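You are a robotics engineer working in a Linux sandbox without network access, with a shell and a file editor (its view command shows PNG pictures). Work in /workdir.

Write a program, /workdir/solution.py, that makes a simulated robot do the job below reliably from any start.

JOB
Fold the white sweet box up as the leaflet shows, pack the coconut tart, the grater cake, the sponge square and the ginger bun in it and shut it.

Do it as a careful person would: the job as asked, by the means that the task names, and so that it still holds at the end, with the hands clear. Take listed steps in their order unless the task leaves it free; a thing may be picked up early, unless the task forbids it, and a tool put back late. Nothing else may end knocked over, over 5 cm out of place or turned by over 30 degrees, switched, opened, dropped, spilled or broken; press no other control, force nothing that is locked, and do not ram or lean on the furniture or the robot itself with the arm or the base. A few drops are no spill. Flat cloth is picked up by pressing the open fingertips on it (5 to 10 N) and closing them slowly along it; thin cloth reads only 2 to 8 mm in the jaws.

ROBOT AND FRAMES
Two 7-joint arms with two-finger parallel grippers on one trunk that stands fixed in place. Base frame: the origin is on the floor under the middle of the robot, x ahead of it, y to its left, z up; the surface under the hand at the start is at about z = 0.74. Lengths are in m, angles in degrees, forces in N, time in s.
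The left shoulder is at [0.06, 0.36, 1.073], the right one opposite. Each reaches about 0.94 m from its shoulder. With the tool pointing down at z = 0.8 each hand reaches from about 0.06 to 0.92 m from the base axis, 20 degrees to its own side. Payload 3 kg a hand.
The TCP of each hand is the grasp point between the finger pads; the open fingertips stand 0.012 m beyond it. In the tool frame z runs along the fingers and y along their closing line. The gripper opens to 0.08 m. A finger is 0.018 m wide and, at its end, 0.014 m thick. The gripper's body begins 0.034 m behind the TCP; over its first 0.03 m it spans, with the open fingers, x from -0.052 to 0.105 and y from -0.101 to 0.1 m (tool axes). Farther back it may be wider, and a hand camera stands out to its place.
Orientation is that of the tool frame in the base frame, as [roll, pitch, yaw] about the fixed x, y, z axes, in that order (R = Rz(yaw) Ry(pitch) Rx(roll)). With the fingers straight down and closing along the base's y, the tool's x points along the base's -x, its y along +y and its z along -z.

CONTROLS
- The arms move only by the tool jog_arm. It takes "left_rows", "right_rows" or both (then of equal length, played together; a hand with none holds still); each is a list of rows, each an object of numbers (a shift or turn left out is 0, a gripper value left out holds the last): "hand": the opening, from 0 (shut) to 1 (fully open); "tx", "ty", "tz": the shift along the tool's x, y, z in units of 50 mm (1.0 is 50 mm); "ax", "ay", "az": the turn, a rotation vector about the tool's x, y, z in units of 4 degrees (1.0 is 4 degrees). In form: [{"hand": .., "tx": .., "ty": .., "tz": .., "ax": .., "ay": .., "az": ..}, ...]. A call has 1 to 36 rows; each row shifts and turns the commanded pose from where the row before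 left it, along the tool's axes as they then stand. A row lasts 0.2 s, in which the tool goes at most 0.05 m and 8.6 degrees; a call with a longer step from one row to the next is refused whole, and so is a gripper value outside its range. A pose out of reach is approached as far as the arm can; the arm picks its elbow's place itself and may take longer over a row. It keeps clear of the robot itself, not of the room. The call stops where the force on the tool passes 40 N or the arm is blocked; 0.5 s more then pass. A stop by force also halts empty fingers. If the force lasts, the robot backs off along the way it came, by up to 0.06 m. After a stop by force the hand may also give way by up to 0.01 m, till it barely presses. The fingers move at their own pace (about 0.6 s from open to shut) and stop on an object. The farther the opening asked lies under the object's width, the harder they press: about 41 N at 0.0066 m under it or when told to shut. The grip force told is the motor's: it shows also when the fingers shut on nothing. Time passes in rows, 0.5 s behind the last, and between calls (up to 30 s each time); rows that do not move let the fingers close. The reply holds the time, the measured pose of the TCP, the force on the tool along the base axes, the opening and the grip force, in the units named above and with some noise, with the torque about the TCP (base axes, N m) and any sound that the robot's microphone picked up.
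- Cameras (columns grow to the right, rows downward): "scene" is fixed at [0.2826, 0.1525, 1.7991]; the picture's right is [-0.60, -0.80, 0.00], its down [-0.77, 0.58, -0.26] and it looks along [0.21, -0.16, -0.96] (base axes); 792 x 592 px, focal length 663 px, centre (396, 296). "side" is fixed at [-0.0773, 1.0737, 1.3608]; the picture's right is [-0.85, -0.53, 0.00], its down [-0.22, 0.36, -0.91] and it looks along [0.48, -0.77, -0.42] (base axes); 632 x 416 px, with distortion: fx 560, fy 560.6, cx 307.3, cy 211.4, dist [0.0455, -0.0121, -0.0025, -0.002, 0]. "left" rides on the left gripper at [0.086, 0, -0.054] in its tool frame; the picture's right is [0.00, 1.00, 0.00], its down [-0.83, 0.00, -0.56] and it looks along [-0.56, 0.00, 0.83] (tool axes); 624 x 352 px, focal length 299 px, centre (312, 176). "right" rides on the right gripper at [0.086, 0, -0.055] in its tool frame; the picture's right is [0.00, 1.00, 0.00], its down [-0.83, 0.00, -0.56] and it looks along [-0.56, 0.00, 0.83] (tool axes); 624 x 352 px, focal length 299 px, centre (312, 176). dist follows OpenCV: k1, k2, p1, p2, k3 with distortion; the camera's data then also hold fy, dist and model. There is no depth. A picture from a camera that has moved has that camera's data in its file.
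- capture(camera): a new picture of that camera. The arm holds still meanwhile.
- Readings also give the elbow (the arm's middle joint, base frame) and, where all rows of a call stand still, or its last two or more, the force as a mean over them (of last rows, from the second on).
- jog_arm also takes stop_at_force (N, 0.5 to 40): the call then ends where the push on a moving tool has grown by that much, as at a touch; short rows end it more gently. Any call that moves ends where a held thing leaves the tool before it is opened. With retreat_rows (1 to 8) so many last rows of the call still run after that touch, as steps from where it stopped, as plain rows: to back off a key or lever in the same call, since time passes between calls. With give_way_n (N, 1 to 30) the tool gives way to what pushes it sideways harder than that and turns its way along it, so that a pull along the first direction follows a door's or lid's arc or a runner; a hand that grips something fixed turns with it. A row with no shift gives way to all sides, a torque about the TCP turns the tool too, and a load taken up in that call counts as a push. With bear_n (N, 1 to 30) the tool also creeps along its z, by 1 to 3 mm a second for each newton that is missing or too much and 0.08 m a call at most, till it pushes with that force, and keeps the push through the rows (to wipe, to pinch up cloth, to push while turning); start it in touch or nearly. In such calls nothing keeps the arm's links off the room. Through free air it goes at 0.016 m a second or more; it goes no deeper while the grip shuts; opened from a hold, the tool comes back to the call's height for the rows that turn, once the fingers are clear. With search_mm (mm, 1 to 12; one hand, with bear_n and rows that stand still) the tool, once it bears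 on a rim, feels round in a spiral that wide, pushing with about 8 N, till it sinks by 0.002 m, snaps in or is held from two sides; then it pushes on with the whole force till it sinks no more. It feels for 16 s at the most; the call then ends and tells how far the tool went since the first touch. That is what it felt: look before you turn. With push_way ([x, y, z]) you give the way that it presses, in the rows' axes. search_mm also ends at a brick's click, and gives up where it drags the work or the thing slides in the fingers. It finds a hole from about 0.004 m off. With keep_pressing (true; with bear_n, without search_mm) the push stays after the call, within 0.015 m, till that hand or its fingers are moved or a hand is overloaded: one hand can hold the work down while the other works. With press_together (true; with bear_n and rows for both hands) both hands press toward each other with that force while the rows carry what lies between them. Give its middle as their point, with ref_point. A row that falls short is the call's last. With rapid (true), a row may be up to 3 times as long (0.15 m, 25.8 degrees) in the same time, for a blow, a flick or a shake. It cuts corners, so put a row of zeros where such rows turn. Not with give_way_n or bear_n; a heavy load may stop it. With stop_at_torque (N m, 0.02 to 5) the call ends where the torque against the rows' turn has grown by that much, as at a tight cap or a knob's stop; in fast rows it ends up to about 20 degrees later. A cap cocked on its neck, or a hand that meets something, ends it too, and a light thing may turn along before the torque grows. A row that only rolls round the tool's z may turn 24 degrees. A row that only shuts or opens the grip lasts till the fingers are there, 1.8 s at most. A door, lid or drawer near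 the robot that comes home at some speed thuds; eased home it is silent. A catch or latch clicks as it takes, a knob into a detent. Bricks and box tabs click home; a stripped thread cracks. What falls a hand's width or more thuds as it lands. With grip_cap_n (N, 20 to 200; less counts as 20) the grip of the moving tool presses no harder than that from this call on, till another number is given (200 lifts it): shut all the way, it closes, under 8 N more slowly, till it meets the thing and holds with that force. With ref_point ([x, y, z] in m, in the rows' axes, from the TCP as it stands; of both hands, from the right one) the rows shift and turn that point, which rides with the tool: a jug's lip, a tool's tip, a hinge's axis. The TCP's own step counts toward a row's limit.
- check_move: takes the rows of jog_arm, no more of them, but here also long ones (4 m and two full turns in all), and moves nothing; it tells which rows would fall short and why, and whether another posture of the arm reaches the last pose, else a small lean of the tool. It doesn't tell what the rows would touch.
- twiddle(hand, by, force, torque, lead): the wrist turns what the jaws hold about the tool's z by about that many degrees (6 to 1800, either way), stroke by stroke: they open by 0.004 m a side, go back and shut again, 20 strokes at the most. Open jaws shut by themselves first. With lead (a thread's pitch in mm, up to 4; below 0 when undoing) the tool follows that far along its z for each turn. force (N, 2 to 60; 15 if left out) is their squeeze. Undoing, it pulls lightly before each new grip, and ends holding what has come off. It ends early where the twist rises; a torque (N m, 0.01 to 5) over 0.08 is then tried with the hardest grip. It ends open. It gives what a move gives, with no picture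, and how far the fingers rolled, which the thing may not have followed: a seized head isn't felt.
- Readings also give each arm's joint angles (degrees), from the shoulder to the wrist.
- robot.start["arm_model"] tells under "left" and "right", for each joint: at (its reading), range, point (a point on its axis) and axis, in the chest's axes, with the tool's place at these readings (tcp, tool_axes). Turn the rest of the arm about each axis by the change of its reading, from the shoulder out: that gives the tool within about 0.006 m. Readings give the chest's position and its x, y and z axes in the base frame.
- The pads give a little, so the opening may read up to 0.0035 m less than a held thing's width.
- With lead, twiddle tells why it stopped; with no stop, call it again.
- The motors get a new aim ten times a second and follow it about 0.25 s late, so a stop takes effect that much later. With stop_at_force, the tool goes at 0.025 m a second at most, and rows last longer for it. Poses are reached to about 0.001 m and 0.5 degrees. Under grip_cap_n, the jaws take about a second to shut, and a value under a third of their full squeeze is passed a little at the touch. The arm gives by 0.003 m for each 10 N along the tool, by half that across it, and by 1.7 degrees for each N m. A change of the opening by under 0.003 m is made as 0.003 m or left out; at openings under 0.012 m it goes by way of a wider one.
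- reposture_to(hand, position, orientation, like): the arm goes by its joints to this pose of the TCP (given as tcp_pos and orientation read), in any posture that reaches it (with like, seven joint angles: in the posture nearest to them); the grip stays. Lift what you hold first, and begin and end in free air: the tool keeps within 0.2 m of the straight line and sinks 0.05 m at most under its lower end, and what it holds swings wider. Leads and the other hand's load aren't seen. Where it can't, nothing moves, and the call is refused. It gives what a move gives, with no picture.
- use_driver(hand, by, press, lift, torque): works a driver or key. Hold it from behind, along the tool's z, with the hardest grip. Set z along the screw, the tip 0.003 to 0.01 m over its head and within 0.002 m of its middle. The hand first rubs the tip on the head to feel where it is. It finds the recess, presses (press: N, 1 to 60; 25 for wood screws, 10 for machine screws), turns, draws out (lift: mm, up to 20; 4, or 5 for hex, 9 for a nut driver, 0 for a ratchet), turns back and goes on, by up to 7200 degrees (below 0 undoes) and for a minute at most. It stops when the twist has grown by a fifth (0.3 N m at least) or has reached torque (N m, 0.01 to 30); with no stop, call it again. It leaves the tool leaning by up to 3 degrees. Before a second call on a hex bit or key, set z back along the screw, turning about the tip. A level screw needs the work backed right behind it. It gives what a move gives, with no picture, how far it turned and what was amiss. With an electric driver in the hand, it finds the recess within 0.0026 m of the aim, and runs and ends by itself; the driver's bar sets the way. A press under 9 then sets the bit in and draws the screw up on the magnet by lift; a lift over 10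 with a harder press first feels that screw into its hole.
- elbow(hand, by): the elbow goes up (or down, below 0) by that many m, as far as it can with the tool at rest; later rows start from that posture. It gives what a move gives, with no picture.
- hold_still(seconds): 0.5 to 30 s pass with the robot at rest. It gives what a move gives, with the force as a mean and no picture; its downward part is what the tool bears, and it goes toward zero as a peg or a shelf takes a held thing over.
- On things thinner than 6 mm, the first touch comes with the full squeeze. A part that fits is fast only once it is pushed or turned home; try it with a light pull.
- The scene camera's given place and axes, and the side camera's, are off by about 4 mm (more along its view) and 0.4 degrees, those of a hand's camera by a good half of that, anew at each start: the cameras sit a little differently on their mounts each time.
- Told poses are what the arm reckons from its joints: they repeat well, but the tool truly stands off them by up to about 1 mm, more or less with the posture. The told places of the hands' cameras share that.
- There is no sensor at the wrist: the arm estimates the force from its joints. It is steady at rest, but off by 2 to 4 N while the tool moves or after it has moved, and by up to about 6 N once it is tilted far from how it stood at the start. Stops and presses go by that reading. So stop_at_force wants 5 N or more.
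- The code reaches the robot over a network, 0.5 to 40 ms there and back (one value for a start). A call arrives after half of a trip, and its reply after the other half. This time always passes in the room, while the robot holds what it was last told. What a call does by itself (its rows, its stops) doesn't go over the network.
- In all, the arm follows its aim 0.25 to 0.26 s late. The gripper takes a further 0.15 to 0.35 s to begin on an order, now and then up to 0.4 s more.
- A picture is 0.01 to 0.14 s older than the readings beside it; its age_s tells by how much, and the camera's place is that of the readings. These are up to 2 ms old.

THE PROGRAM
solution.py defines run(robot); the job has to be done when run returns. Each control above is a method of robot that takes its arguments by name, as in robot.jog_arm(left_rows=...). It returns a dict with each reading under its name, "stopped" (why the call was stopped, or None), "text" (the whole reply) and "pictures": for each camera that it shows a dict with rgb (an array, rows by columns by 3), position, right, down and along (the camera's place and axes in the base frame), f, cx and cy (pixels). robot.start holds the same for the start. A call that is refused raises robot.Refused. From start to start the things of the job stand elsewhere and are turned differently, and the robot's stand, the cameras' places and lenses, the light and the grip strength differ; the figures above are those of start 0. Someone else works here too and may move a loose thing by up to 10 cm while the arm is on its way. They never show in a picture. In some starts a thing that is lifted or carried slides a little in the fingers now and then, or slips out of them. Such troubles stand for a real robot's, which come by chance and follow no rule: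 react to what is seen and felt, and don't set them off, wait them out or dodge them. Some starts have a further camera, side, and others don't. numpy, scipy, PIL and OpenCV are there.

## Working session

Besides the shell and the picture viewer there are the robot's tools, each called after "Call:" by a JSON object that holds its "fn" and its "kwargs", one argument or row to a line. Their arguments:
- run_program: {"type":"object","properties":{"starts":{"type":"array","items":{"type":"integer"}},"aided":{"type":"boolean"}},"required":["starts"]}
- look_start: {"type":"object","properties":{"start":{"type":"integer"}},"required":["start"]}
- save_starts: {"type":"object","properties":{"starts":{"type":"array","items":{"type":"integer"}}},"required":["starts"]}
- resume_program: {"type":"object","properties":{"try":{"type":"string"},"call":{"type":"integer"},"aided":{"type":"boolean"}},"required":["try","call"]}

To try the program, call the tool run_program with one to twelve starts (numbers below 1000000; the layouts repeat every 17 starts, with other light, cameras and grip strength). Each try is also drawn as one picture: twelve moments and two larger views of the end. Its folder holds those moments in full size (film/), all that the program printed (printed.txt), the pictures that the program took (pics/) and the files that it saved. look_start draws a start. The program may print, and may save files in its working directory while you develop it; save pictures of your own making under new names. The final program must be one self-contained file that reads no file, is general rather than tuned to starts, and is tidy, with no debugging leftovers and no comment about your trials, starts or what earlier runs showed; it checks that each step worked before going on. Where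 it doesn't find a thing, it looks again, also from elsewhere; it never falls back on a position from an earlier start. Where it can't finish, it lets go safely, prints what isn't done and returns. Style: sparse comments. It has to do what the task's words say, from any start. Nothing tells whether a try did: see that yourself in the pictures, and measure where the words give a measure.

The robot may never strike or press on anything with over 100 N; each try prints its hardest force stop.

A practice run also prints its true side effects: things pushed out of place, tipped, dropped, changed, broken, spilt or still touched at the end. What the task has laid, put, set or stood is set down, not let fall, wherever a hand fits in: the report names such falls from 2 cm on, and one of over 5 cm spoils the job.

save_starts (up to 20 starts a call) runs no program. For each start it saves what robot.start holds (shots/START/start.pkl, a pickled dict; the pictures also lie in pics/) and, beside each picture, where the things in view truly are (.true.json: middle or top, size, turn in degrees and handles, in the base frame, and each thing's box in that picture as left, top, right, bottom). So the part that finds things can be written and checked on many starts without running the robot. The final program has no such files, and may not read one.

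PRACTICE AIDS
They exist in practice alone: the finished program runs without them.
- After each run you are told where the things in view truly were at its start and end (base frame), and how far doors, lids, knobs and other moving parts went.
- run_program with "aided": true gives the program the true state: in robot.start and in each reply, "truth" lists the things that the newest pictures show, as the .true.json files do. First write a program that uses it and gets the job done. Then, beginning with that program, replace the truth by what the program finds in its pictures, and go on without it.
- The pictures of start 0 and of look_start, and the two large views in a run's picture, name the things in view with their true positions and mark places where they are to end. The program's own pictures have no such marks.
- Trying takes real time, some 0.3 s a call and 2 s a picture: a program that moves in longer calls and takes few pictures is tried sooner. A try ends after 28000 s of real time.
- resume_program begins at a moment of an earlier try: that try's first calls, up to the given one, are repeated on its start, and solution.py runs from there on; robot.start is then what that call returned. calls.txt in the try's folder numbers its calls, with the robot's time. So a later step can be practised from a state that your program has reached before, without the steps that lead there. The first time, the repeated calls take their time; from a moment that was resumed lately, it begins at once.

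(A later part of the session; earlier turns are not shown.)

```bash
cd /workdir && cat src/b_box.py && cat src/c_sight.py
```

```text
# ---------------------------------------------------------------- the blank

def both(half):
    """An outline that is the same on either side of the v axis."""
    return half + [(-u, v) for u, v in half[::-1]]


WING = [(77, 142), (85, 144), (92, 149), (100, 157), (110, 172), (118, 187), (118, 277), (77, 291)]
# name: (parent, a point of its crease, the way it runs from there, outline on the flat blank)
PANELS = {'base': (None, None, None, both([(81.5, -86.5), (81.5, 86.5)])),
          'front': ('base', (0, -86.5), -90, both([(82, -135.5), (82, -86.5)])),
          'top': ('front', (0, -135.5), -90, both([(78, -141.5), (78, -135.5)])),
          'inner': ('top', (0, -141.5), -90, both([(75, -188), (78, -141.5)])),
          'back': ('base', (0, 86.5), 90, both([(81, 86.5), (81, 135.5)])),
          'lid': ('back', (0, 135.5), 90, both([(77, 135.5), (77, 298)])),
          'flap': ('lid', (0, 298), 90, both([(72, 298), (60, 338)]))}
SIDES = {1: 'far', -1: 'near'}
ENDS = {1: 'back', -1: 'front'}
PANELS.update({
    f'{side} {part}': (parent, (s * point[0], point[1]), way, [(s * u, v) for u, v in outline])
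    for s, side in SIDES.items() for part, parent, point, way, outline in (
        ('side', 'base', (81.5, 0), 90 - 90 * s, [(81.5, -83), (130, -83), (130, 84), (81.5, 84)]),
        ('back ear', side + ' side', (0, 84), 90, [(84, 84), (128, 84), (128, 120), (118, 140), (84, 140)]),
        ('front ear', side + ' side', (0, -83), -90, [(84, -142), (118, -142), (128, -122), (128, -83), (84, -83)]),
        ('wing', 'lid', (77, 0), 90 - 90 * s, WING))})
CREASES = list(PANELS)[1:]
LEAST = V(*[-25 if 'ear' in name.split() else 0 for name in CREASES])
LID = ('back', 'lid', 'flap', 'far wing', 'near wing')
SLABS = {name: np.array([(u, v, z) for z in (0, 3) for u, v in panel[3]], float) for name, panel in PANELS.items()}


def folded(name, angles):
    """The transform that takes a panel from its place on the flat blank to its place at these crease angles."""
    parent, point, way, _ = PANELS[name]
    if parent is None:
        return np.eye(4)
    return folded(parent, angles) @ hinge(V(*point, 1.5), spin((sind(way), -cosd(way), 0), angles.get(name, 0)))


def hinge(point, R):
    T = np.zeros(R.shape[:-2] + (4, 4))
    T[..., :3, :3], T[..., :3, 3], T[..., 3, 3] = R, point - R @ point, 1
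    return T


def riding(name, angles, pose):
    """Where a pose that is given on the flat blank ends up when it rides on a panel."""
    T = folded(name, angles)
    return T[:3, 3] + T[:3, :3] @ pose[0], T[:3, :3] @ pose[1]


def spot_on(name, angles, u, v, z):
    return riding(name, angles, (V(u, v, z), np.eye(3)))[0]


def corners(angles):
    """The corners of each panel in the work frame."""
    return {name: SLABS[name] @ T[:3, :3].T + T[:3, 3] for name in PANELS for T in [folded(name, angles)]}


def rim_points():
    """Points along the edges of both faces of each panel, with what tells the edge's outward side."""
    rows = []
    for k, (name, panel) in enumerate(PANELS.items()):
        outline = np.array(panel[3], float)
        for a, b in zip(outline, np.roll(outline, -1, 0)):
            n = int(np.linalg.norm(b - a) / 7)
            for t in (np.arange(n) + 0.5) / max(n, 1):
                p = a + (b - a) * t
                rows += [(k, [(*p, z, 1), (*(p + (b - a) / n / 4), z, 1), (*p, 3 - z, 1), (*outline.mean(0), 1.5, 1)])
                         for z in (0, 3)]
    return np.array([k for k, _ in rows]), np.array([points for _, points in rows])


RIM_PANEL, RIM = rim_points()


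def astride(u, v, way, roll):
    """On the flat blank: the jaws on the card's faces with their tips at (u, v), reaching in from `way`."""
    return at((u, v, 1.5), (0, 0, 12), tool(way, 90, roll))


# ---------------------------------------------------------------- seeing

# log(red / green) and log(green / blue), less those of the table in the same picture
HUES = {'table': (0, 0), 'card': (-0.59, -0.08), 'wood': (-0.36, 0.24), 'coconut tart': (-0.16, 0.33),
        'grater cake': (0.11, -0.37), 'sponge square': (-0.34, 0.73), 'ginger bun': (-0.21, 0.17)}
CAMERAS = ('scene', 'left', 'right')
LENS = V(86, 0, -54)
SLOPE = 26.8
HALO = 0.8


def grid(*axes):
    return np.stack(np.meshgrid(*axes, indexing='ij'), -1).reshape(-1, len(axes)).astype(float)


def prism(outline, low, high):
    return np.array([(*p, z) for p in outline for z in (low, high)], float)


def disc(r):
    return [(r * cosd(a), r * sind(a)) for a in range(0, 360, 15)]


def oblong(a, b):
    return grid((-a / 2, a / 2), (-b / 2, b / 2))


# name: (the part of it that has its colour, openings to try on it, its place in the box)
SWEETS = {'coconut tart': (prism(disc(20.5), 19, 19), (48, 45, 42), (34, 36)),
          'grater cake': (prism(oblong(43, 43), 17, 20), (44.5, 40.5, 37.5), (-34, 36)),
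          'sponge square': (prism(oblong(45.5, 45.5), 0, 19), (45.5, 42.5, 39.5), (34, -32)),
          'ginger bun': (np.vstack([prism(disc(25.5), 0, 12), prism(disc(21), 20, 20)]), (48, 45, 42), (-34, -32))}


class View:
    """A picture whose pixels are sorted by hue; fix is the camera's shift and turn off its told place."""

    def __init__(self, camera, picture, fix):
        self.camera, self.fix = camera, fix
        self.eye = 1000 * V(*picture['position'])
        self.axes = np.array([picture[k] for k in ('right', 'down', 'along')], float).T
        self.f, self.centre = picture['f'], V(picture['cx'], picture['cy']) - 0.5
        rgb = cv2.GaussianBlur(np.float32(picture['rgb']), (0, 0), 0.8) + 3
        hue = np.log(rgb[..., :2] / rgb[..., 1:])
        red = (hue[..., 0] > 0.48) & (np.abs(hue[..., 1] - 0.12) < 0.15)
        cast = np.median(hue[red], 0) if red.mean() > 0.02 else V(0.63, 0.12)
        self.kind = np.argmin([((hue - np.float32(cast + h)) ** 2).sum(-1) for h in HUES.values()], 0)
        self.tint = np.float32(rgb[..., 0] - rgb[..., 1] * np.exp(cast[0] + HUES['card'][0]))
        self.clear = rgb[..., 0] > 30

    def project(self, P, fix=None):
        """Pixels and depths of points."""
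        fix = self.fix if fix is None else fix
        d = (P - self.eye) @ self.axes - fix[..., :3]
        d = d - np.cross(np.radians(fix[..., 3:]), d)
        depth = np.maximum(d[..., 2], 10)
        return np.clip(self.centre + self.f * d[..., :2] / depth[..., None], -9e3, 9e3), depth

    def cover(self, solids):
        """The pixels that some convex solids cover."""
        mask = np.zeros(self.kind.shape, np.uint8)
        for P in solids:
            pixels, depth = self.project(P)
            if depth.min() <= 10:
                pixels, depth = self.project((P + (P[:, None] - P) * np.linspace(0, 1, 12)[:, None, None, None]).reshape(-1, 3))
            if depth.max() > 10:
                cv2.fillConvexPoly(mask, cv2.convexHull(np.int32(16 * pixels[depth > 10])), 1, shift=4)
        return mask > 0

    def hide(self, centres, radii):
        """Blank out what some balls cover."""
        rows, columns = self.kind.shape
        pixels = grid(np.arange(1.5, rows, 4), np.arange(1.5, columns, 4))[:, ::-1]
        rays = np.c_[pixels - self.centre, np.full(len(pixels), self.f)] @ self.axes.T
        rays /= np.linalg.norm(rays, axis=1, keepdims=True)
        d = centres - self.eye
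        hit = (rays @ d.T > np.sqrt(np.maximum((d * d).sum(1) - radii ** 2, 0))).any(1)
        self.clear &= cv2.resize(np.uint8(hit).reshape(len(np.arange(1.5, rows, 4)), -1), (columns, rows)) == 0

    def votes(self, *kinds):
        """1 where one of these kinds shows, -1 where another does, 0 where nothing can be seen."""
        return np.float32(np.where(np.isin(self.kind, [list(HUES).index(k) for k in kinds]), 1, -1) * self.clear)

    @staticmethod
    def read(image, pixels, smooth=False):
        flat = np.float32(pixels).reshape(-1, pixels.shape[-2], 2)
        values = cv2.remap(np.float32(image), flat, None, cv2.INTER_LINEAR if smooth else cv2.INTER_NEAREST)
        return values.reshape(pixels.shape[:-1])

    def outline(self, points, solids):
        """Which rim points lie on the silhouette, with their pixels, outward normals and pixels to the mm."""
        pixels, depth = self.project(points)
        p, ahead, mate, middle = pixels.transpose(1, 0, 2)
        scale = self.f / depth[:, 0]
        run = np.linalg.norm(ahead - p, axis=1)
        normal = (ahead - p)[:, ::-1] * (1, -1) / (run[:, None] + 1e-9)
        normal *= np.sign(((p - middle) * normal).sum(1))[:, None]
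        probe = p[:, None] + normal[:, None] * V(-3, 2, 3.5, 5)[:, None]
        keep = ((((p - mate) * normal).sum(1) >= 0) & (run > 0.5 * scale) & (depth[:, 0] > 40)
                & self.read(self.clear, probe).all(1) & ~self.read(self.cover(solids), probe[:, 1:]).any(1))
        return np.flatnonzero(keep), p[keep], normal[keep], scale[keep]

    def edges(self, p, normal, reach):
        """How far along each normal the card gives way to a coloured ground; nan where it doesn't."""
        steps = np.arange(-26, 26.1, 0.5)
        line = p[:, None] + normal[:, None] * steps[:, None]
        tint = self.read(self.tint, line, True)
        rise, inner, at_ = tint[:, 6:] - tint[:, :-6], tint[:, :-6], steps[3:-3]
        clear = self.read(self.clear, line)
        good = (np.abs(at_) <= reach[:, None] + 1) & (inner < rise) & (clear[:, 6:] * clear[:, :-6] > 0)
        k = np.argmax(rise * good * (1 - 0.3 * np.abs(at_) / reach[:, None]), 1).clip(4, len(at_) - 5)
        near = k[:, None] + np.arange(-4, 5)
        top = np.take_along_axis(rise, near, 1)
        weight = np.maximum(top - 0.7 * top.max(1, keepdims=True), 0) + 1e-9
        found = (top[:, 4] > 12) & good[np.arange(len(k)), k]
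        return np.where(found, (at_[near] * weight).sum(1) / weight.sum(1) - HALO, np.nan)


class Eyes(Arms):
    """Keeps track of the box, of its crease angles and of what stands round it."""

    def __init__(self, robot):
        super().__init__(robot)
        self.angles = dict.fromkeys(CREASES, 0.0)
        self.doubt = dict.fromkeys(CREASES, 0.3)
        self.fix = {camera: np.zeros(6) for camera in CAMERAS}
        self.top, self.sweets = None, {}

    def view(self, camera):
        view = View(camera, self.call('capture', camera=camera)['pictures'][camera], self.fix[camera])
        for hand in HANDS:
            if hand != camera:
                view.hide(balls(hand, self.joints(hand))[:-8], BALL_R[:-8] + 8)
            p, R = self.measured(hand)
            finger = np.vstack([grid((-11, 11), (-2, 16), [14]), grid((-15, 15), (-2, 32), [-30])])
            view.clear &= ~view.cover([p + ((finger + (0, self.width(hand) / 2, 0)) * (1, s, 1)) @ R.T for s in (1, -1)])
        return view

    def views(self, *cameras):
        return self.blind([self.view(camera) for camera in cameras])

    def blind(self, views):
        """Blank out the leaflet, which looks like the card."""
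        if 'leaflet' in self.things:
            centre, axes, half = self.things['leaflet']
            for view in views:
                view.clear &= ~view.cover([centre + (grid(*[(-1, 1)] * 3) * (half + (0, 12, 6))) @ axes.T])
        return views

    def solids(self, angles):
        return [self.origin + P @ self.axes.T for P in corners(angles).values()]

    def search(self, views, kinds, inside, outside, *ranges):
        """Where, within ranges of x, y and yaw, a pattern of points fits the pictures best, and how well."""
        points = np.vstack([inside, outside])
        weight = np.r_[np.full(len(inside), 0.5 / len(inside)), np.full(len(outside), -0.5 / len(outside))]
        votes = [view.votes(*kinds) for view in views]
        axes = [np.arange(low, high + 1, step) for (low, high), step in zip(ranges, (15, 15, 7))]
        for steps in ((4, 4, 2), (1, 1, 0.5), None):
            places = grid(axes[0], axes[1], [self.table])[:, None]
            scores = np.array([sum(view.read(vote, view.project(places + points @ Rz(yaw).T)[0]) @ weight
                                   for view, vote in zip(views, votes)) for yaw in axes[2]])
            i, j = np.unravel_index(np.argmax(scores), scores.shape)
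            best = V(*places[j, 0, :2], axes[2][i])
            axes = steps and [b + step * np.arange(-3, 4) for b, step in zip(best, steps)]
        return best, scores[i, j]

    def search_box(self, views, *ranges):
        parts = corners(self.angles).values()
        inside = np.vstack([P.mean(0) + (P[:len(P) // 2] - P.mean(0)) * k for P in parts for k in (0.35, 0.75)])
        plan = np.zeros((400, 400), np.uint8)
        for P in parts:
            cv2.fillConvexPoly(plan, cv2.convexHull(np.int32(P[:, :2] / 2 + 200)), 1)
        ring = cv2.findContours(cv2.dilate(plan, np.ones((13, 13))), cv2.RETR_EXTERNAL, cv2.CHAIN_APPROX_NONE)[0][0]
        ring = 2.0 * (ring[::10, 0] - 200)
        self.spot = self.search(views, ['card'], inside, np.c_[ring, np.zeros(len(ring))], *ranges)[0]

    def scan(self, views, name):
        """Set a crease to the angle at which the box covers most card and least table."""
        votes = [view.votes('card') for view in views]
        usual = self.angles[name]
        self.angles[name] = max([usual, *range(0, 113, 7)], key=lambda a: -3 * abs(a - usual) + sum(
            vote[view.cover(solids)].sum() for solids in [self.solids({**self.angles, name: a})]
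            for view, vote in zip(views, votes)))

    def rim(self, states):
        """The rim points in the base frame for each row of x, y, yaw and crease angles."""
        angles = dict(zip(CREASES, states[:, 3:].T))
        T = hinge(np.zeros(3), Rz(states[:, 2]))
        T[:, :2, 3], T[:, 2, 3] = states[:, :2], self.table
        return np.stack([T @ folded(name, angles) for name in PANELS], 1)[..., :3, :]

    def fit(self, views, loose=(), calibrate=False):
        """Fit the box's silhouette to the edges in the pictures; gives the share of it that was found."""
        n = 3 + len(CREASES)
        state = np.r_[self.spot, list(self.angles.values()), np.ravel(list(self.fix.values()))]
        prior = np.r_[state[:n], np.zeros(18) if calibrate else state[n:]]
        mount = np.outer((4, 2.5, 2.5), (1, 1, 1.5, 0.1, 0.1, 0.1)).ravel()
        sigma = np.r_[20, 20, 10, [15 if c in loose else self.doubt[c] for c in CREASES], mount / (1 if calibrate else 6)]
        for reach in (10, 7, 5, 3, 2, 2):
            states = state + np.vstack([0 * state, 0.01 * np.eye(len(state))])
            self.adjust(state[n:])
            T = self.rim(states[:, :n])
            points = np.einsum('nij,nkj->nki', T[0, RIM_PANEL], RIM)
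            solids = [P @ M[:, :3].T + M[:, 3] for P, M in zip(SLABS.values(), T[0])]
            A, b, hits = [np.diag(1 / sigma)], [(prior - state) / sigma], []
            for view in views:
                index, p, normal, scale = view.outline(points, solids)
                if not len(index):
                    continue
                miss = view.edges(p, normal, np.clip(reach * scale, 2, 22)) / scale
                noise = np.hypot(0.7, 0.5 / scale)
                hits += list(np.abs(miss) < 2.5 * noise)
                k = n + 6 * CAMERAS.index(view.camera)
                moves = view.project(np.einsum('snij,nj->sni', T[:, RIM_PANEL[index]], RIM[index, 0]),
                                     states[:, None, k:k + 6])[0]
                J = ((moves[1:] - moves[0]) * normal).sum(-1).T / 0.01 / scale[:, None]
                weight = np.nan_to_num(1 / (2 * noise) / np.hypot(1, miss / np.maximum(0.4 * reach, noise)))
                A.append(J * weight[:, None])
                b.append(np.nan_to_num(miss) * weight)
            A = np.vstack(A)
            spread = np.linalg.inv(A.T @ A)
            state = state + spread @ A.T @ np.concatenate(b)
        self.spot, self.angles = state[:3], dict(zip(CREASES, np.maximum(state[3:n], LEAST)))
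        self.spread = dict(zip(('x', 'y', 'yaw', *CREASES), np.sqrt(np.diag(spread))))
        self.adjust((state if calibrate else prior)[n:])
        return np.mean(hits) if len(hits) > 25 else 0.0

    def adjust(self, fixes):
        for camera, fix in zip(CAMERAS, fixes.reshape(3, 6)):
            self.fix[camera][:] = fix

    def look(self, *cameras, loose=(), views=None):
        """Measure the box, and anew the loose creases; gives how far it is from where it was thought to be."""
        views = views or self.views(*cameras)
        spot, angles = self.spot.copy(), dict(self.angles)
        for attempt in range(3):
            if attempt:
                self.spot, self.angles = spot.copy(), dict(angles)
            if attempt == 2:
                self.search_box(views, *[(x - d, x + d) for x, d in zip(spot, (135, 135, 49))])
            for name in loose if attempt else ():
                self.scan(views, name)
            share = self.fit(views, loose)
            if not attempt and share > 0.6:
                for name in loose:
                    self.scan(views, name)
                share = self.fit(views, loose) if loose else share
            if share > 0.6:
                self.note_box()
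                return np.linalg.norm((self.spot - spot) * (1, 1, 2))
        self.spot, self.angles = spot, angles
        raise Trouble('the box does not look as it should')

    def expect(self, name, angle, doubt=3.0):
        self.angles[name], self.doubt[name] = angle, doubt
        self.note_box()

    def note_box(self):
        parts = corners(self.angles)
        for name, names in (('lid', LID), ('tray', set(PANELS) - set(LID))):
            P = np.vstack([parts[k] for k in names])
            low, high = P.min(0), P.max(0) + (0, 0, 15)
            self.things[name] = self.origin + self.axes @ (low + high) / 2, self.axes, (high - low) / 2

    def find_leaflet(self, views):
        up = V(sind(SLOPE), 0, cosd(SLOPE))
        inside = grid([0], np.linspace(-195, 195, 14), [0])[:, None] + np.outer((12, 35, 90, 150), up)
        ends = grid([0], (-226, 226), [0])[:, None] + np.outer(np.linspace(0, 150, 10), up)
        outside = np.vstack([grid([-12], np.linspace(-200, 200, 30), [0]), ends.reshape(-1, 3)])
        (x, y, yaw), score = self.search(views, ['card'], inside.reshape(-1, 3), outside,
                                         (self.top[0] + 250, 1050), (-250, 600), (-35, 35))
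        if score > 0.4:
            axes = Rz(yaw) @ Ry(SLOPE)
            self.things['leaflet'] = V(x, y, self.table) + axes @ (20, 0, 150), axes, V(20, 210, 150)
        return score > 0.4

    def find_board(self, views):
        inside = np.vstack([grid((-38, 38), np.linspace(-150, 150, 14), [12]), grid((-20, 0, 20), (-154, 154), [12])])
        outside = np.vstack([grid((-60, 60), np.linspace(-150, 150, 14), [3]), grid((-30, 0, 30), (-175, 175), [3])])
        (x, y, yaw), score = self.search(views, ['wood'], inside, outside, (self.top[0] + 40, 900), (-500, 250), (0, 180))
        if score > 0.4:
            self.things['board'] = V(x, y, self.table + 6), Rz(yaw), V(47.5, 162.5, 6)
        return score > 0.4

    def find_top(self, views):
        """Note the table's near edge and its two ends."""
        def floor(P):
            return np.any([view.read(view.votes('wood'), view.project(P)[0]) > 0 for view in views], 0)

        def votes(x, y):
            P = grid(x, y, [self.table]).reshape(len(x), len(y), 3)
            seen = np.any([view.read(view.votes('table'), view.project(P)[0]) > 0 for view in views], 0)
            return np.where(floor(P), -1, seen)

        x, y = np.arange(150, 650, 4), np.arange(0, 1100, 10)
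        edge = x[np.argmin(np.cumsum(votes(x, y[:50] - 100).sum(1)))] + 2.0
        ends = [s * y[np.argmax(np.cumsum(votes(edge + np.arange(30, 300, 15), s * y).sum(0)))] for s in (-1, 1)]
        self.top = edge, *ends

    def in_box(self, point):
        u, v, _ = np.abs(self.axes.T @ (V(*point[:2], self.table) - self.origin))
        return u < 66 and v < 66

    def ground(self, x, y):
        """The height of what a sweet stands on there."""
        on_board = 'board' in self.things and block_gap(V(x, y, self.table + 6), [self.things['board']]) < 0
        return self.table + (3 if self.in_box((x, y)) else 12 if on_board else 0)

    def find_sweet(self, views, name, around=None):
        """Look for a sweet all over the table, or round a point; notes where it stands and how it is turned."""
        ranges = [(c - 30, c + 30) for c in around[:2]] if around is not None else [(self.top[0], 950), (-600, 600)]
        inside = prism(disc(13)[::3] + disc(6)[::6], 26, 26)[::2]
        spot, score = self.search(views, [name], inside, prism(disc(40)[::2], 26, 26)[::2], *ranges, (0, 0))
        votes = [view.votes(name) for view in views]

        def covered(spot):
            solid = V(*spot[:2], self.ground(*spot[:2])) + SWEETS[name][0] @ Rz(spot[2]).T
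            return sum(vote[view.cover([solid])].sum() for view, vote in zip(views, votes))

        if score < 0.55:
            return False
        for step in (4, 2, 1, 0.5):
            spot = max((V(*spot[:2], spot[2] + a) for a in np.arange(-4, 5) * 2.5 * step), key=covered)
            for _ in range(4):
                spot = max((spot + step * V(*d, 0) for d in ((0, 0), (1, 0), (-1, 0), (0, 1), (0, -1))), key=covered)
        self.sweets[name] = V(*spot[:2], self.ground(*spot[:2])), spot[2]
        self.things[name] = self.sweets[name][0] + (0, 0, 10), np.eye(3), V(24, 24, 10)
        return True
```

```bash
cd /workdir && cat src/d_steps.py | head -420
```

```text
# ---------------------------------------------------------------- poses on the box
# A "ways" function gives the variants of one hand's job: for each key, the poses that it has to pass.

def gaze(point, yaw, distance, lean=0.0):
    """The pose from which the hand's camera looks at a point, facing yaw."""
    return at(point, LENS + distance * V(-0.56, 0, 0.83), tool(yaw, lean))


def foot(u, v, z, R, width=0):
    """The pose with the lowest corner of the fingertips at height z and their middle over (u, v)."""
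    drop = 9 * abs(R[2, 0]) + (width / 2 + 14) * abs(R[2, 1])
    return at((u, v, z + drop), (0, 0, 12), R)


def from_above(*poses, height=70):
    return [moved(poses[0], dz=height), *poses]


def hold_ways(places, yaws, leans, width=70, z=3):
    """Ways to press the card down with the fingertips."""
    return {(u, v, yaw, lean, roll): from_above(foot(u, v, z, tool(yaw, lean, roll), width))
            for u, v in places for yaw in yaws for lean, roll in leans}


class Crease:
    """A crease on the table at (u, v), whose panel lies toward yaw when flat; roll turns the hand round."""

    def __init__(self, u, v, yaw, length, roll=0):
        self.point, self.axes, self.length, self.roll = V(u, v, 1.5), Rz(yaw), length, roll

    def pose(self, out, up, lean, across=0.0, depth=12.0):
        """The jaws close across the crease; (out, up) is where the point (across, depth) of the tool goes."""
        lean = Ry(lean)
        p = V(out, 0, up) - lean @ V(across, 0, -depth)
        return self.point + self.axes @ p, self.axes @ lean @ tool(-90, 0, self.roll)

    def pad(self, a, squeeze):
        """The outer pad of the open jaws pressing on the panel's edge."""
        return self.pose(self.length * cosd(a) + 1.5 * sind(a) - squeeze, self.length * sind(a) - 2.5, 3, 30)

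    def bite(self, a, lean, depth):
        """The panel's edge between the jaws, which need not lie along it."""
        slant = abs(90 - lean - a)
        r = self.length - (depth + 3 * sind(slant)) / cosd(slant) / 2
        return self.pose(r * cosd(a), r * sind(a), lean, 0, 12 - depth / 2)

    def pinch(self, a, depth=11):
        return moved(self.bite(a, 90 - a, depth), dz=2)

    def lay(self, a, lean, push, width, r):
        """The outer fingertip on the back of a panel that is bent far over."""
        return self.pose(r * cosd(a) + 1.5 * sind(a), r * sind(a) - 1.5 * cosd(a) - push, lean, width / 2)


ROLLS = (0, 180)


def side(s, roll, v=0):
    return Crease(81.5 * s, v, 90 - 90 * s, 48.5, roll)


def front_end(roll):
    return Crease(0, -135.5, -90, 52.5, roll)


def front_wall(roll, v, z, across=0.0):
    return Crease(0, 0, -90, 0, roll).pose(-v, z - 1.5, 0, across)


def flap(roll):
    return Crease(0, 298, 90, 40, roll)


def wing(s, roll):
    return Crease(77 * s, 235, 90 - 90 * s, 41, roll)


def stroke_ways():
    return {r: from_above(c.pad(0, -6), c.pad(0, 7), c.pad(50, 2)) for r in ROLLS for c in [side(1, r, 25)]}


def flip_ways(s):
    return {(r, top): from_above(c.bite(22, 22, 11), c.pinch(70), c.pinch(top))
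            for top in (122, 110) for r in ROLLS for c in [side(s, r)]}


def tilted(crease, a):
    """The far side is held upright and lifted, so that the base turns up about the near side's crease."""
    return moved(crease.pinch(90), 163 * (cosd(a) - 1), 0, 163 * sind(a))


def tilt_ways(a=70):
    return {r: from_above(c.pinch(a), c.pinch(90), tilted(c, 46)) for r in ROLLS for c in [side(1, r, 22)]}


def overfold_path(s, yaw, start):
    """The shut fingers push a side far over."""
    way = [(V(s * (95.5 + 39 * cosd(a) + 1.5 * sind(a)), 10, 13.5 + 39 * sind(a) - 1.5 * cosd(a)), tool(yaw))
           for a in span(start, 157, 10)]
    return from_above(moved(way[0], 32 * s, 0, -6), *way)


def overfold_ways(s, start=65):
    return {yaw: overfold_path(s, yaw, start) for yaw in (90, -90)}


EAR_TOP = {1: 158, -1: 108}


def ear_pose(s, e, roll, a, upright=84, lift=0):
    """The jaws, from above, on the ear at side s and end e."""
    name = f'{SIDES[s]} {ENDS[e]} ear'
    grasp = astride(s * (109 + e + lift), e * (129.5 + 4 * e), 90 - 90 * s, roll)
    return riding(name, {SIDES[s] + ' side': upright, name: a}, grasp)


def ear_ways(s, e, a=-5, upright=84):
    return {r: [ear_pose(s, e, r, a, upright, 60)] + [ear_pose(s, e, r, b, upright) for b in (a, 75, EAR_TOP[e])]
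            for r in (90, -90)}


def end_pose(roll, front, top):
    """The jaws on the end of the front wall's strip."""
    return moved(riding('inner', {'front': front, 'top': top}, astride(0, -177, -90, roll + 90)), dz=1)


def front_ways():
    return {r: from_above(c.pad(0, -5), c.pad(0, 7), c.bite(25, 22, 11), end_pose(r, 0, 68), end_pose(r, 78, 32))
            for r in ROLLS for c in [front_end(r)]}


# front wall's angle, bend of the strip beyond it, and how far along that strip the finger is
ROLL_OVER = [(38, 32, 45), (50, 60, 45), (62, 80, 45), (74, 95, 44), (82, 108, 30), (86, 130, 30), (88, 155, 29)]


def roll_pose(roll, front, bend, along):
    """The inner finger pushes the strip over the top, then hooks it down."""
    top = min(bend - 14, 90)
    _, v, z = spot_on('inner', {'front': front, 'top': top, 'inner': bend - top}, 0, -135.5 - along, 0)
    return front_wall(roll, v - 14 * (front + bend < 180), z, -26)


def roll_ways(front=38, bend=32):
    return {r: from_above(moved(roll_pose(r, front, bend, 45), dv=-16), roll_pose(r, *ROLL_OVER[3]),
                          front_wall(r, -83.5, 14), height=45) for r in ROLLS}


def click_ways():
    return {r: from_above(front_wall(r, -83.5, 47)) for r in ROLLS}


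def tipped(pose, a, lift=0.0):
    """The pose when the tray is tipped about its front edge."""
    return moved(about(pose, (0, -88, 0), Rx(a)), dz=lift)


def tray_ways(tip=30):
    """Ways to hold the tray by its front wall."""
    return {(r, lean): from_above(g, tipped(g, tip, tip)) for lean in (0, 20) for r in ROLLS
            for g in [about(front_wall(r, -83.5, 27.5), (0, -83.5, 40), Ry(-lean))]}


def flap_pose(roll, back, lid, bend, tip=0, out=0):
    """The jaws on the flap."""
    return tipped(riding('flap', {'back': back, 'lid': lid, 'flap': bend}, astride(0, 323 + out, 90, roll + 90)), tip, tip)


def flap_ways(back=0, lid=0, bend=0):
    tip = max(0, 30 - back - lid)
    return {r: [flap_pose(r, back, lid, bend, tip, 50), flap_pose(r, back, lid, bend, tip), flap_pose(r, 90, 5, 5),
                c.pinch(70, 15), c.pinch(122, 15), c.pose(-30, 5, 0)] for r in ROLLS for c in [flap(r)]}


def wing_ways(s):
    return {r: [c.pose(35, 130, 0), c.pinch(70, 15), c.pinch(122, 15)] for r in ROLLS for c in [wing(s, r)]}


def behind(total, tip=0):
    """The shut fingers on the outside of the lid, which stands at the angle `total` to the base."""
    R = tool(90, np.interp(total + tip, (35, 55, 90, 130, 180), (55, 45, 30, 22, 8)))
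    lid = np.interp(total, (0, 40, 90, 140, 180), (0, 8, 20, 50, 90))
    r = np.interp(total, (0, 90, 140, 180), (130, 148, 140, 135))
    p, P = tipped(riding('lid', {'back': total - lid, 'lid': lid}, (V(0, 135.5 + r, 0), np.eye(3))), tip, tip)
    return at(p - 9 * abs(P[:, 2] @ R[:, 0]) * P[:, 2], (0, 0, 12), R)


def raise_ways(start, tip, top):
    return {0: [moved(behind(start, tip), dv=75, dz=30), behind(start, tip), behind(start + 25, tip), behind(70), behind(top)]}


def rim_ways():
    return {0: from_above(at((0, -88, 51), (0, 0, 12), tool(-90, 35, 180)))}


def cheek(s, back, lid, u, lean):
    """A corner of the shut fingertips on a wing, at the distance u from the middle."""
    R = tool(90 - 102 * s, lean, 180)
    corner = np.sign(R.T @ V(-s, -0.01, 0)) * V(9, 14, 0) + V(0, 0, 12)
    return at(spot_on('lid', {'back': back, 'lid': lid}, s * u, 263.5, 23.5), corner, R)


LID_PATH = [(62, 28), (75, 36), (82, 46), (86, 58), (88, 72)]


def cheek_ways(s, back=43, lid=17):
    return {lean: from_above(cheek(s, back, lid, 115, lean), cheek(s, back, lid, 77, lean), cheek(s, 80, 40, 77, lean),
                             cheek(s, 88, 72, 77, lean), height=40) for lean in (22, 15)}


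def lid_press(lid, yaw):
    return at(spot_on('lid', {'back': 90, 'lid': lid}, 0, 270.5, 0), (0, 0, 12), tool(yaw))


def press_ways(lid=67):
    return {yaw: from_above(lid_press(lid, yaw), lid_press(90, yaw), height=55) for yaw in (0, 180, 90, -90)}


# stage: (the hand that holds, its ways, the ways of each job of the other hand)
PAIRS = {'stroke': ('right', hold_ways([(-45, -45)], (225, 250, 200), [(25, 180), (35, 180)]), stroke_ways()),
         'tilt': ('right', hold_ways([(-104, -45)], (225, 200), [(25, 180)], 0), tilt_ways()),
         'back': ('right', hold_ways([(0, -174)], [-90], [(10, 0), (5, 180)]),
                  *[ways for s in SIDES for ways in (overfold_ways(s), ear_ways(s, 1))]),
         'front': ('left', hold_ways([(0, 126)], [90], [(18, 180), (25, 0)]),
                   ear_ways(1, -1), ear_ways(-1, -1), front_ways(), roll_ways()),
         'lid': ('right', tray_ways(), flap_ways(), wing_ways(1), wing_ways(-1), raise_ways(-22, 30, 100)),
         'bend': ('right', rim_ways(), raise_ways(20, 0, 135)),
         'shut': ('right', cheek_ways(-1), cheek_ways(1))}
SINGLES = {'far flip': flip_ways(1), 'near flip': flip_ways(-1)}


# ---------------------------------------------------------------- handling the card

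class Hands(Eyes):
    """Moves that several steps share."""

    holder = None

    def peek(self, hands, point, yaws, distance=330):
        """Bring a hand's camera to bear on a point of the work frame."""
        ways = {(yaw, lean): [gaze(point, yaw, distance, lean)] for yaw in yaws for lean in (0, 20, -12)}
        return self.start(self.choose(ways, hands))

    def arrive(self, plan, loose=()):
        """Go to the plan's first pose and look again from there."""
        hand = self.start(plan, busy=self.holder is not None)
        if self.look(hand, self.holder or 'scene', loose=loose) > 20:
            raise Trouble('the box has been moved')
        return hand

    def begin(self, ways, loose=()):
        """Choose a way for a job of the free hand, or of either, and go there; gives the hand and the way's key."""
        plan = self.choose(ways, [OTHER[self.holder]], True) if self.holder else self.choose(ways)
        return self.arrive(plan, loose), plan.key

    def pair(self, stage):
        return self.choose_pair(*PAIRS[stage], together=stage == 'shut')

    def hold_down(self, stage, width=70, depth=8):
        plan = self.pair(stage)[0]
        hand = self.arrive(plan)
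        self.grip(hand, width)
        self.go(hand, moved(plan.poses[-1], dz=6))
        self.holder = hand
        self.go(hand, moved(plan.poses[-1], dz=-depth), step=3)
        self.st('hold', hand)  #D
        if self.lag(hand)[2] < depth / 3:
            raise Trouble('the fingers do not bear on the card')

    def seize(self, hand, pose, thickness=2, opening=32, back=35):
        """Come in along the fingers and shut them on the card."""
        self.go(hand, (pose[0] - back * pose[1][:, 2], pose[1]), width=opening)
        self.wait(0.5)
        self.go(hand, pose, step=15)
        self.grip(hand, 0)
        self.st('seize', hand)  #D
        self.feel(hand, thickness)

    def feel(self, hand, thickness=2):
        if not thickness - 1.2 < self.width(hand) < thickness + 2.5:
            raise Trouble('the card is not in the jaws')

    def let_go(self, hand, height=70):
        """Free the hand from the card and lift it."""
        if 1 < self.width(hand) < 20:
            self.grip(hand, self.width(hand) + 20)
        p, R = self.pose(hand)
        p = p - 22 * R[:, 2]
        self.go(hand, (p, R), step=6)
        self.go(hand, (p + V(0, 0, height - 20), R))
        self.holder = None if hand == self.holder else self.holder

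    def withdraw(self):
        """Let go of everything and put both arms aside."""
        hands = sorted(HANDS, key=lambda hand: hand == self.holder)
        for hand in hands:
            if self.pose(hand)[0][2] < 230:
                self.let_go(hand)
        self.holder = None
        self.park_both()

    def check(self, name, low, high, *cameras, loose=()):
        """Look at a crease that has been worked; it has to rest between two angles."""
        self.look(*cameras, loose=(name, *loose))
        if not low < self.angles[name] < high:
            raise Trouble(f'the {name} rests at {self.angles[name]:.0f} degrees')

    def stroke(self, hand, crease, top):
        """Press a pad against a flat panel's edge and take it up; True if the edge stayed on the pad."""
        self.grip(hand, 60)
        self.go(hand, moved(crease.pad(0, -5), dz=5))
        self.go(hand, crease.pad(0, -5), crease.pad(0, 7), step=3)
        self.st('squeeze', hand)  #D
        self.go(hand, *[crease.pad(a, np.interp(a, (25, 45), (7, 5))) for a in span(0, top, 4)], step=5)
        self.wait(1.5)
        self.st('stroke', hand)  #D
        held = self.last[hand + '_grip_force'] > 1.5
        self.go(hand, crease.pad(top, 1), crease.pad(top * 0.7, -1), crease.pad(top * 0.4, -7), step=6)
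        self.shift(hand, dz=50)
        return held

    def flip(self, hand, crease, a):
        """Shut the jaws on a slightly raised panel and lift, so that it turns up between them."""
        lean = min(22, a) if a < 45 else max(90 - a, -20)
        depth = min(11, (crease.length * sind(a) - 1.5 - 14 * sind(lean)) / cosd(lean))
        self.grip(hand, 34)
        self.go(hand, moved(crease.bite(a, lean, depth), dz=8))
        self.go(hand, crease.bite(a, lean, depth), step=3)
        self.grip(hand, 0)
        self.st('shut', hand)  #D
        self.go(hand, *[moved(crease.bite(b, lean, depth), dz=1) for b in span(a - 1, 90 - lean, 10)], step=6)
        self.wait(0.5)
        self.st('flip', hand)  #D
        self.feel(hand)
        return 90 - lean, depth

    def swing(self, hand, crease, a, b, depth=11):
        self.go(hand, *[crease.pinch(c, depth) for c in span(a - 0.1, b, 5)], step=8, turn=5)

    def bend(self, hand, crease, a, top, depth=11):
        """Bend a held panel over, let the crease take a set and ease the panel back; gives its likely angle."""
        self.swing(hand, crease, a, top, depth)
        self.wait(4)
        self.st('bent', hand)  #D
        self.feel(hand)
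        self.swing(hand, crease, top, 0.6 * top, depth)
        self.let_go(hand)
        return 0.59 * top - 3

    # ------------------------------------------------------------ finding room on the table

    def clearance(self, spot):
        """How far the box would be from other things there; below 0 also where it would hang over the table."""
        P = np.vstack([(C + np.roll(C, 1, 0) * t) / (1 + t) for C in corners(self.angles).values() for t in (0, 0.5, 2)])
        P = V(*spot[:2], self.table) + P @ Rz(spot[2]).T
        others = self.blocks(but=('tray', 'lid', *self.packed))
        x, low, high = self.top
        return min(block_gap(P, others).min(), P[:, 0].min() - x + 15, P[:, 1].min() - low + 15, high + 15 - P[:, 1].max())

    def room(self, spot, stages):
        """The least room that the arms would have for some stages with the box there; failing ones go to the front."""
        here, self.spot = self.spot, V(*spot)
        try:
            least = np.inf
            for stage in list(stages):
                least = min(least, (self.pair(stage)[0] if stage in PAIRS else self.choose(SINGLES[stage])).room)
            return least
        except Trouble:
            stages.insert(0, stages.pop(stages.index(stage)))
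            return 0
        finally:
            self.spot = here

    def slide_path(self, spot):
        """Spots on a way to another that keeps off other things, or None."""
        least = min(self.clearance(self.spot), 12) - 3
        for via in ((self.spot + spot) / 2, V(*spot[:2], self.spot[2]), V(*self.spot[:2], spot[2]),
                    V(self.spot[0], spot[1], self.spot[2]), V(spot[0], *self.spot[1:])):
            way = [a + (b - a) * t for a, b in ((self.spot, via), (via, spot)) for t in (0.25, 0.5, 0.75, 1)]
            if min(map(self.clearance, way)) > least:
                return way
        return None

    def along(self, pose, spot):
        """Where a pose ends up when it goes with the box to another spot."""
        return self.local((V(*spot[:2], self.table) + Rz(spot[2]) @ pose[0], Rz(spot[2]) @ pose[1]))

    def make_room(self, best, *stages):
        """Move the box, if need be, to where the arms can do the first of the stages, and if possible all."""
        def fine(spot, stages, margin):
            return self.clearance(spot) > margin - 8 and self.room(spot, stages) > margin

        if fine(self.spot, [stages[0]], 10):
            return
        spots = V(*best) + grid(np.arange(-160, 101, 32), np.arange(-105, 211, 35), np.arange(-36, 37, 12))
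        spots = spots[np.argsort([np.linalg.norm((s - best) * (1, 1, 3)) + 0.2 * np.linalg.norm((s - self.spot) * (1, 1, 3))
                                  for s in spots])]
        spots = [spot for spot in spots if self.clearance(spot) > 12][:90]
        for wanted, margin, count in ((list(stages), 15, 20), ([stages[0]], 15, 45), ([stages[0]], 3, 90)):
            for spot in spots[:count]:
                if fine(spot, wanted, margin) and self.carry(spot):
                    return
        if self.room(self.spot, [stages[0]]) <= 0:
            raise Trouble('there is no room to go on')

    def carry(self, spot):
        """Slide the box to a spot by its far side, or by its front wall once that is made; False if there is no way."""
        way = self.slide_path(spot)
        walled, a = self.angles['front'] > 80, self.angles['far side']
        if walled:
            handles = {key: (poses[1], tipped(poses[1], 3, 3)) for key, poses in tray_ways().items()}
        else:
            handles = {r: (side(1, r, 40).pinch(a, 14), moved(side(1, r, 40).pinch(a, 14), dz=1.5)) for r in ROLLS}
        try:
            plan = way and self.choose({key: from_above(g) + [self.along(up, s) for s in way[1::2]]
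                                        for key, (g, up) in handles.items()})
        except Trouble:
            return False
        if not plan:
```

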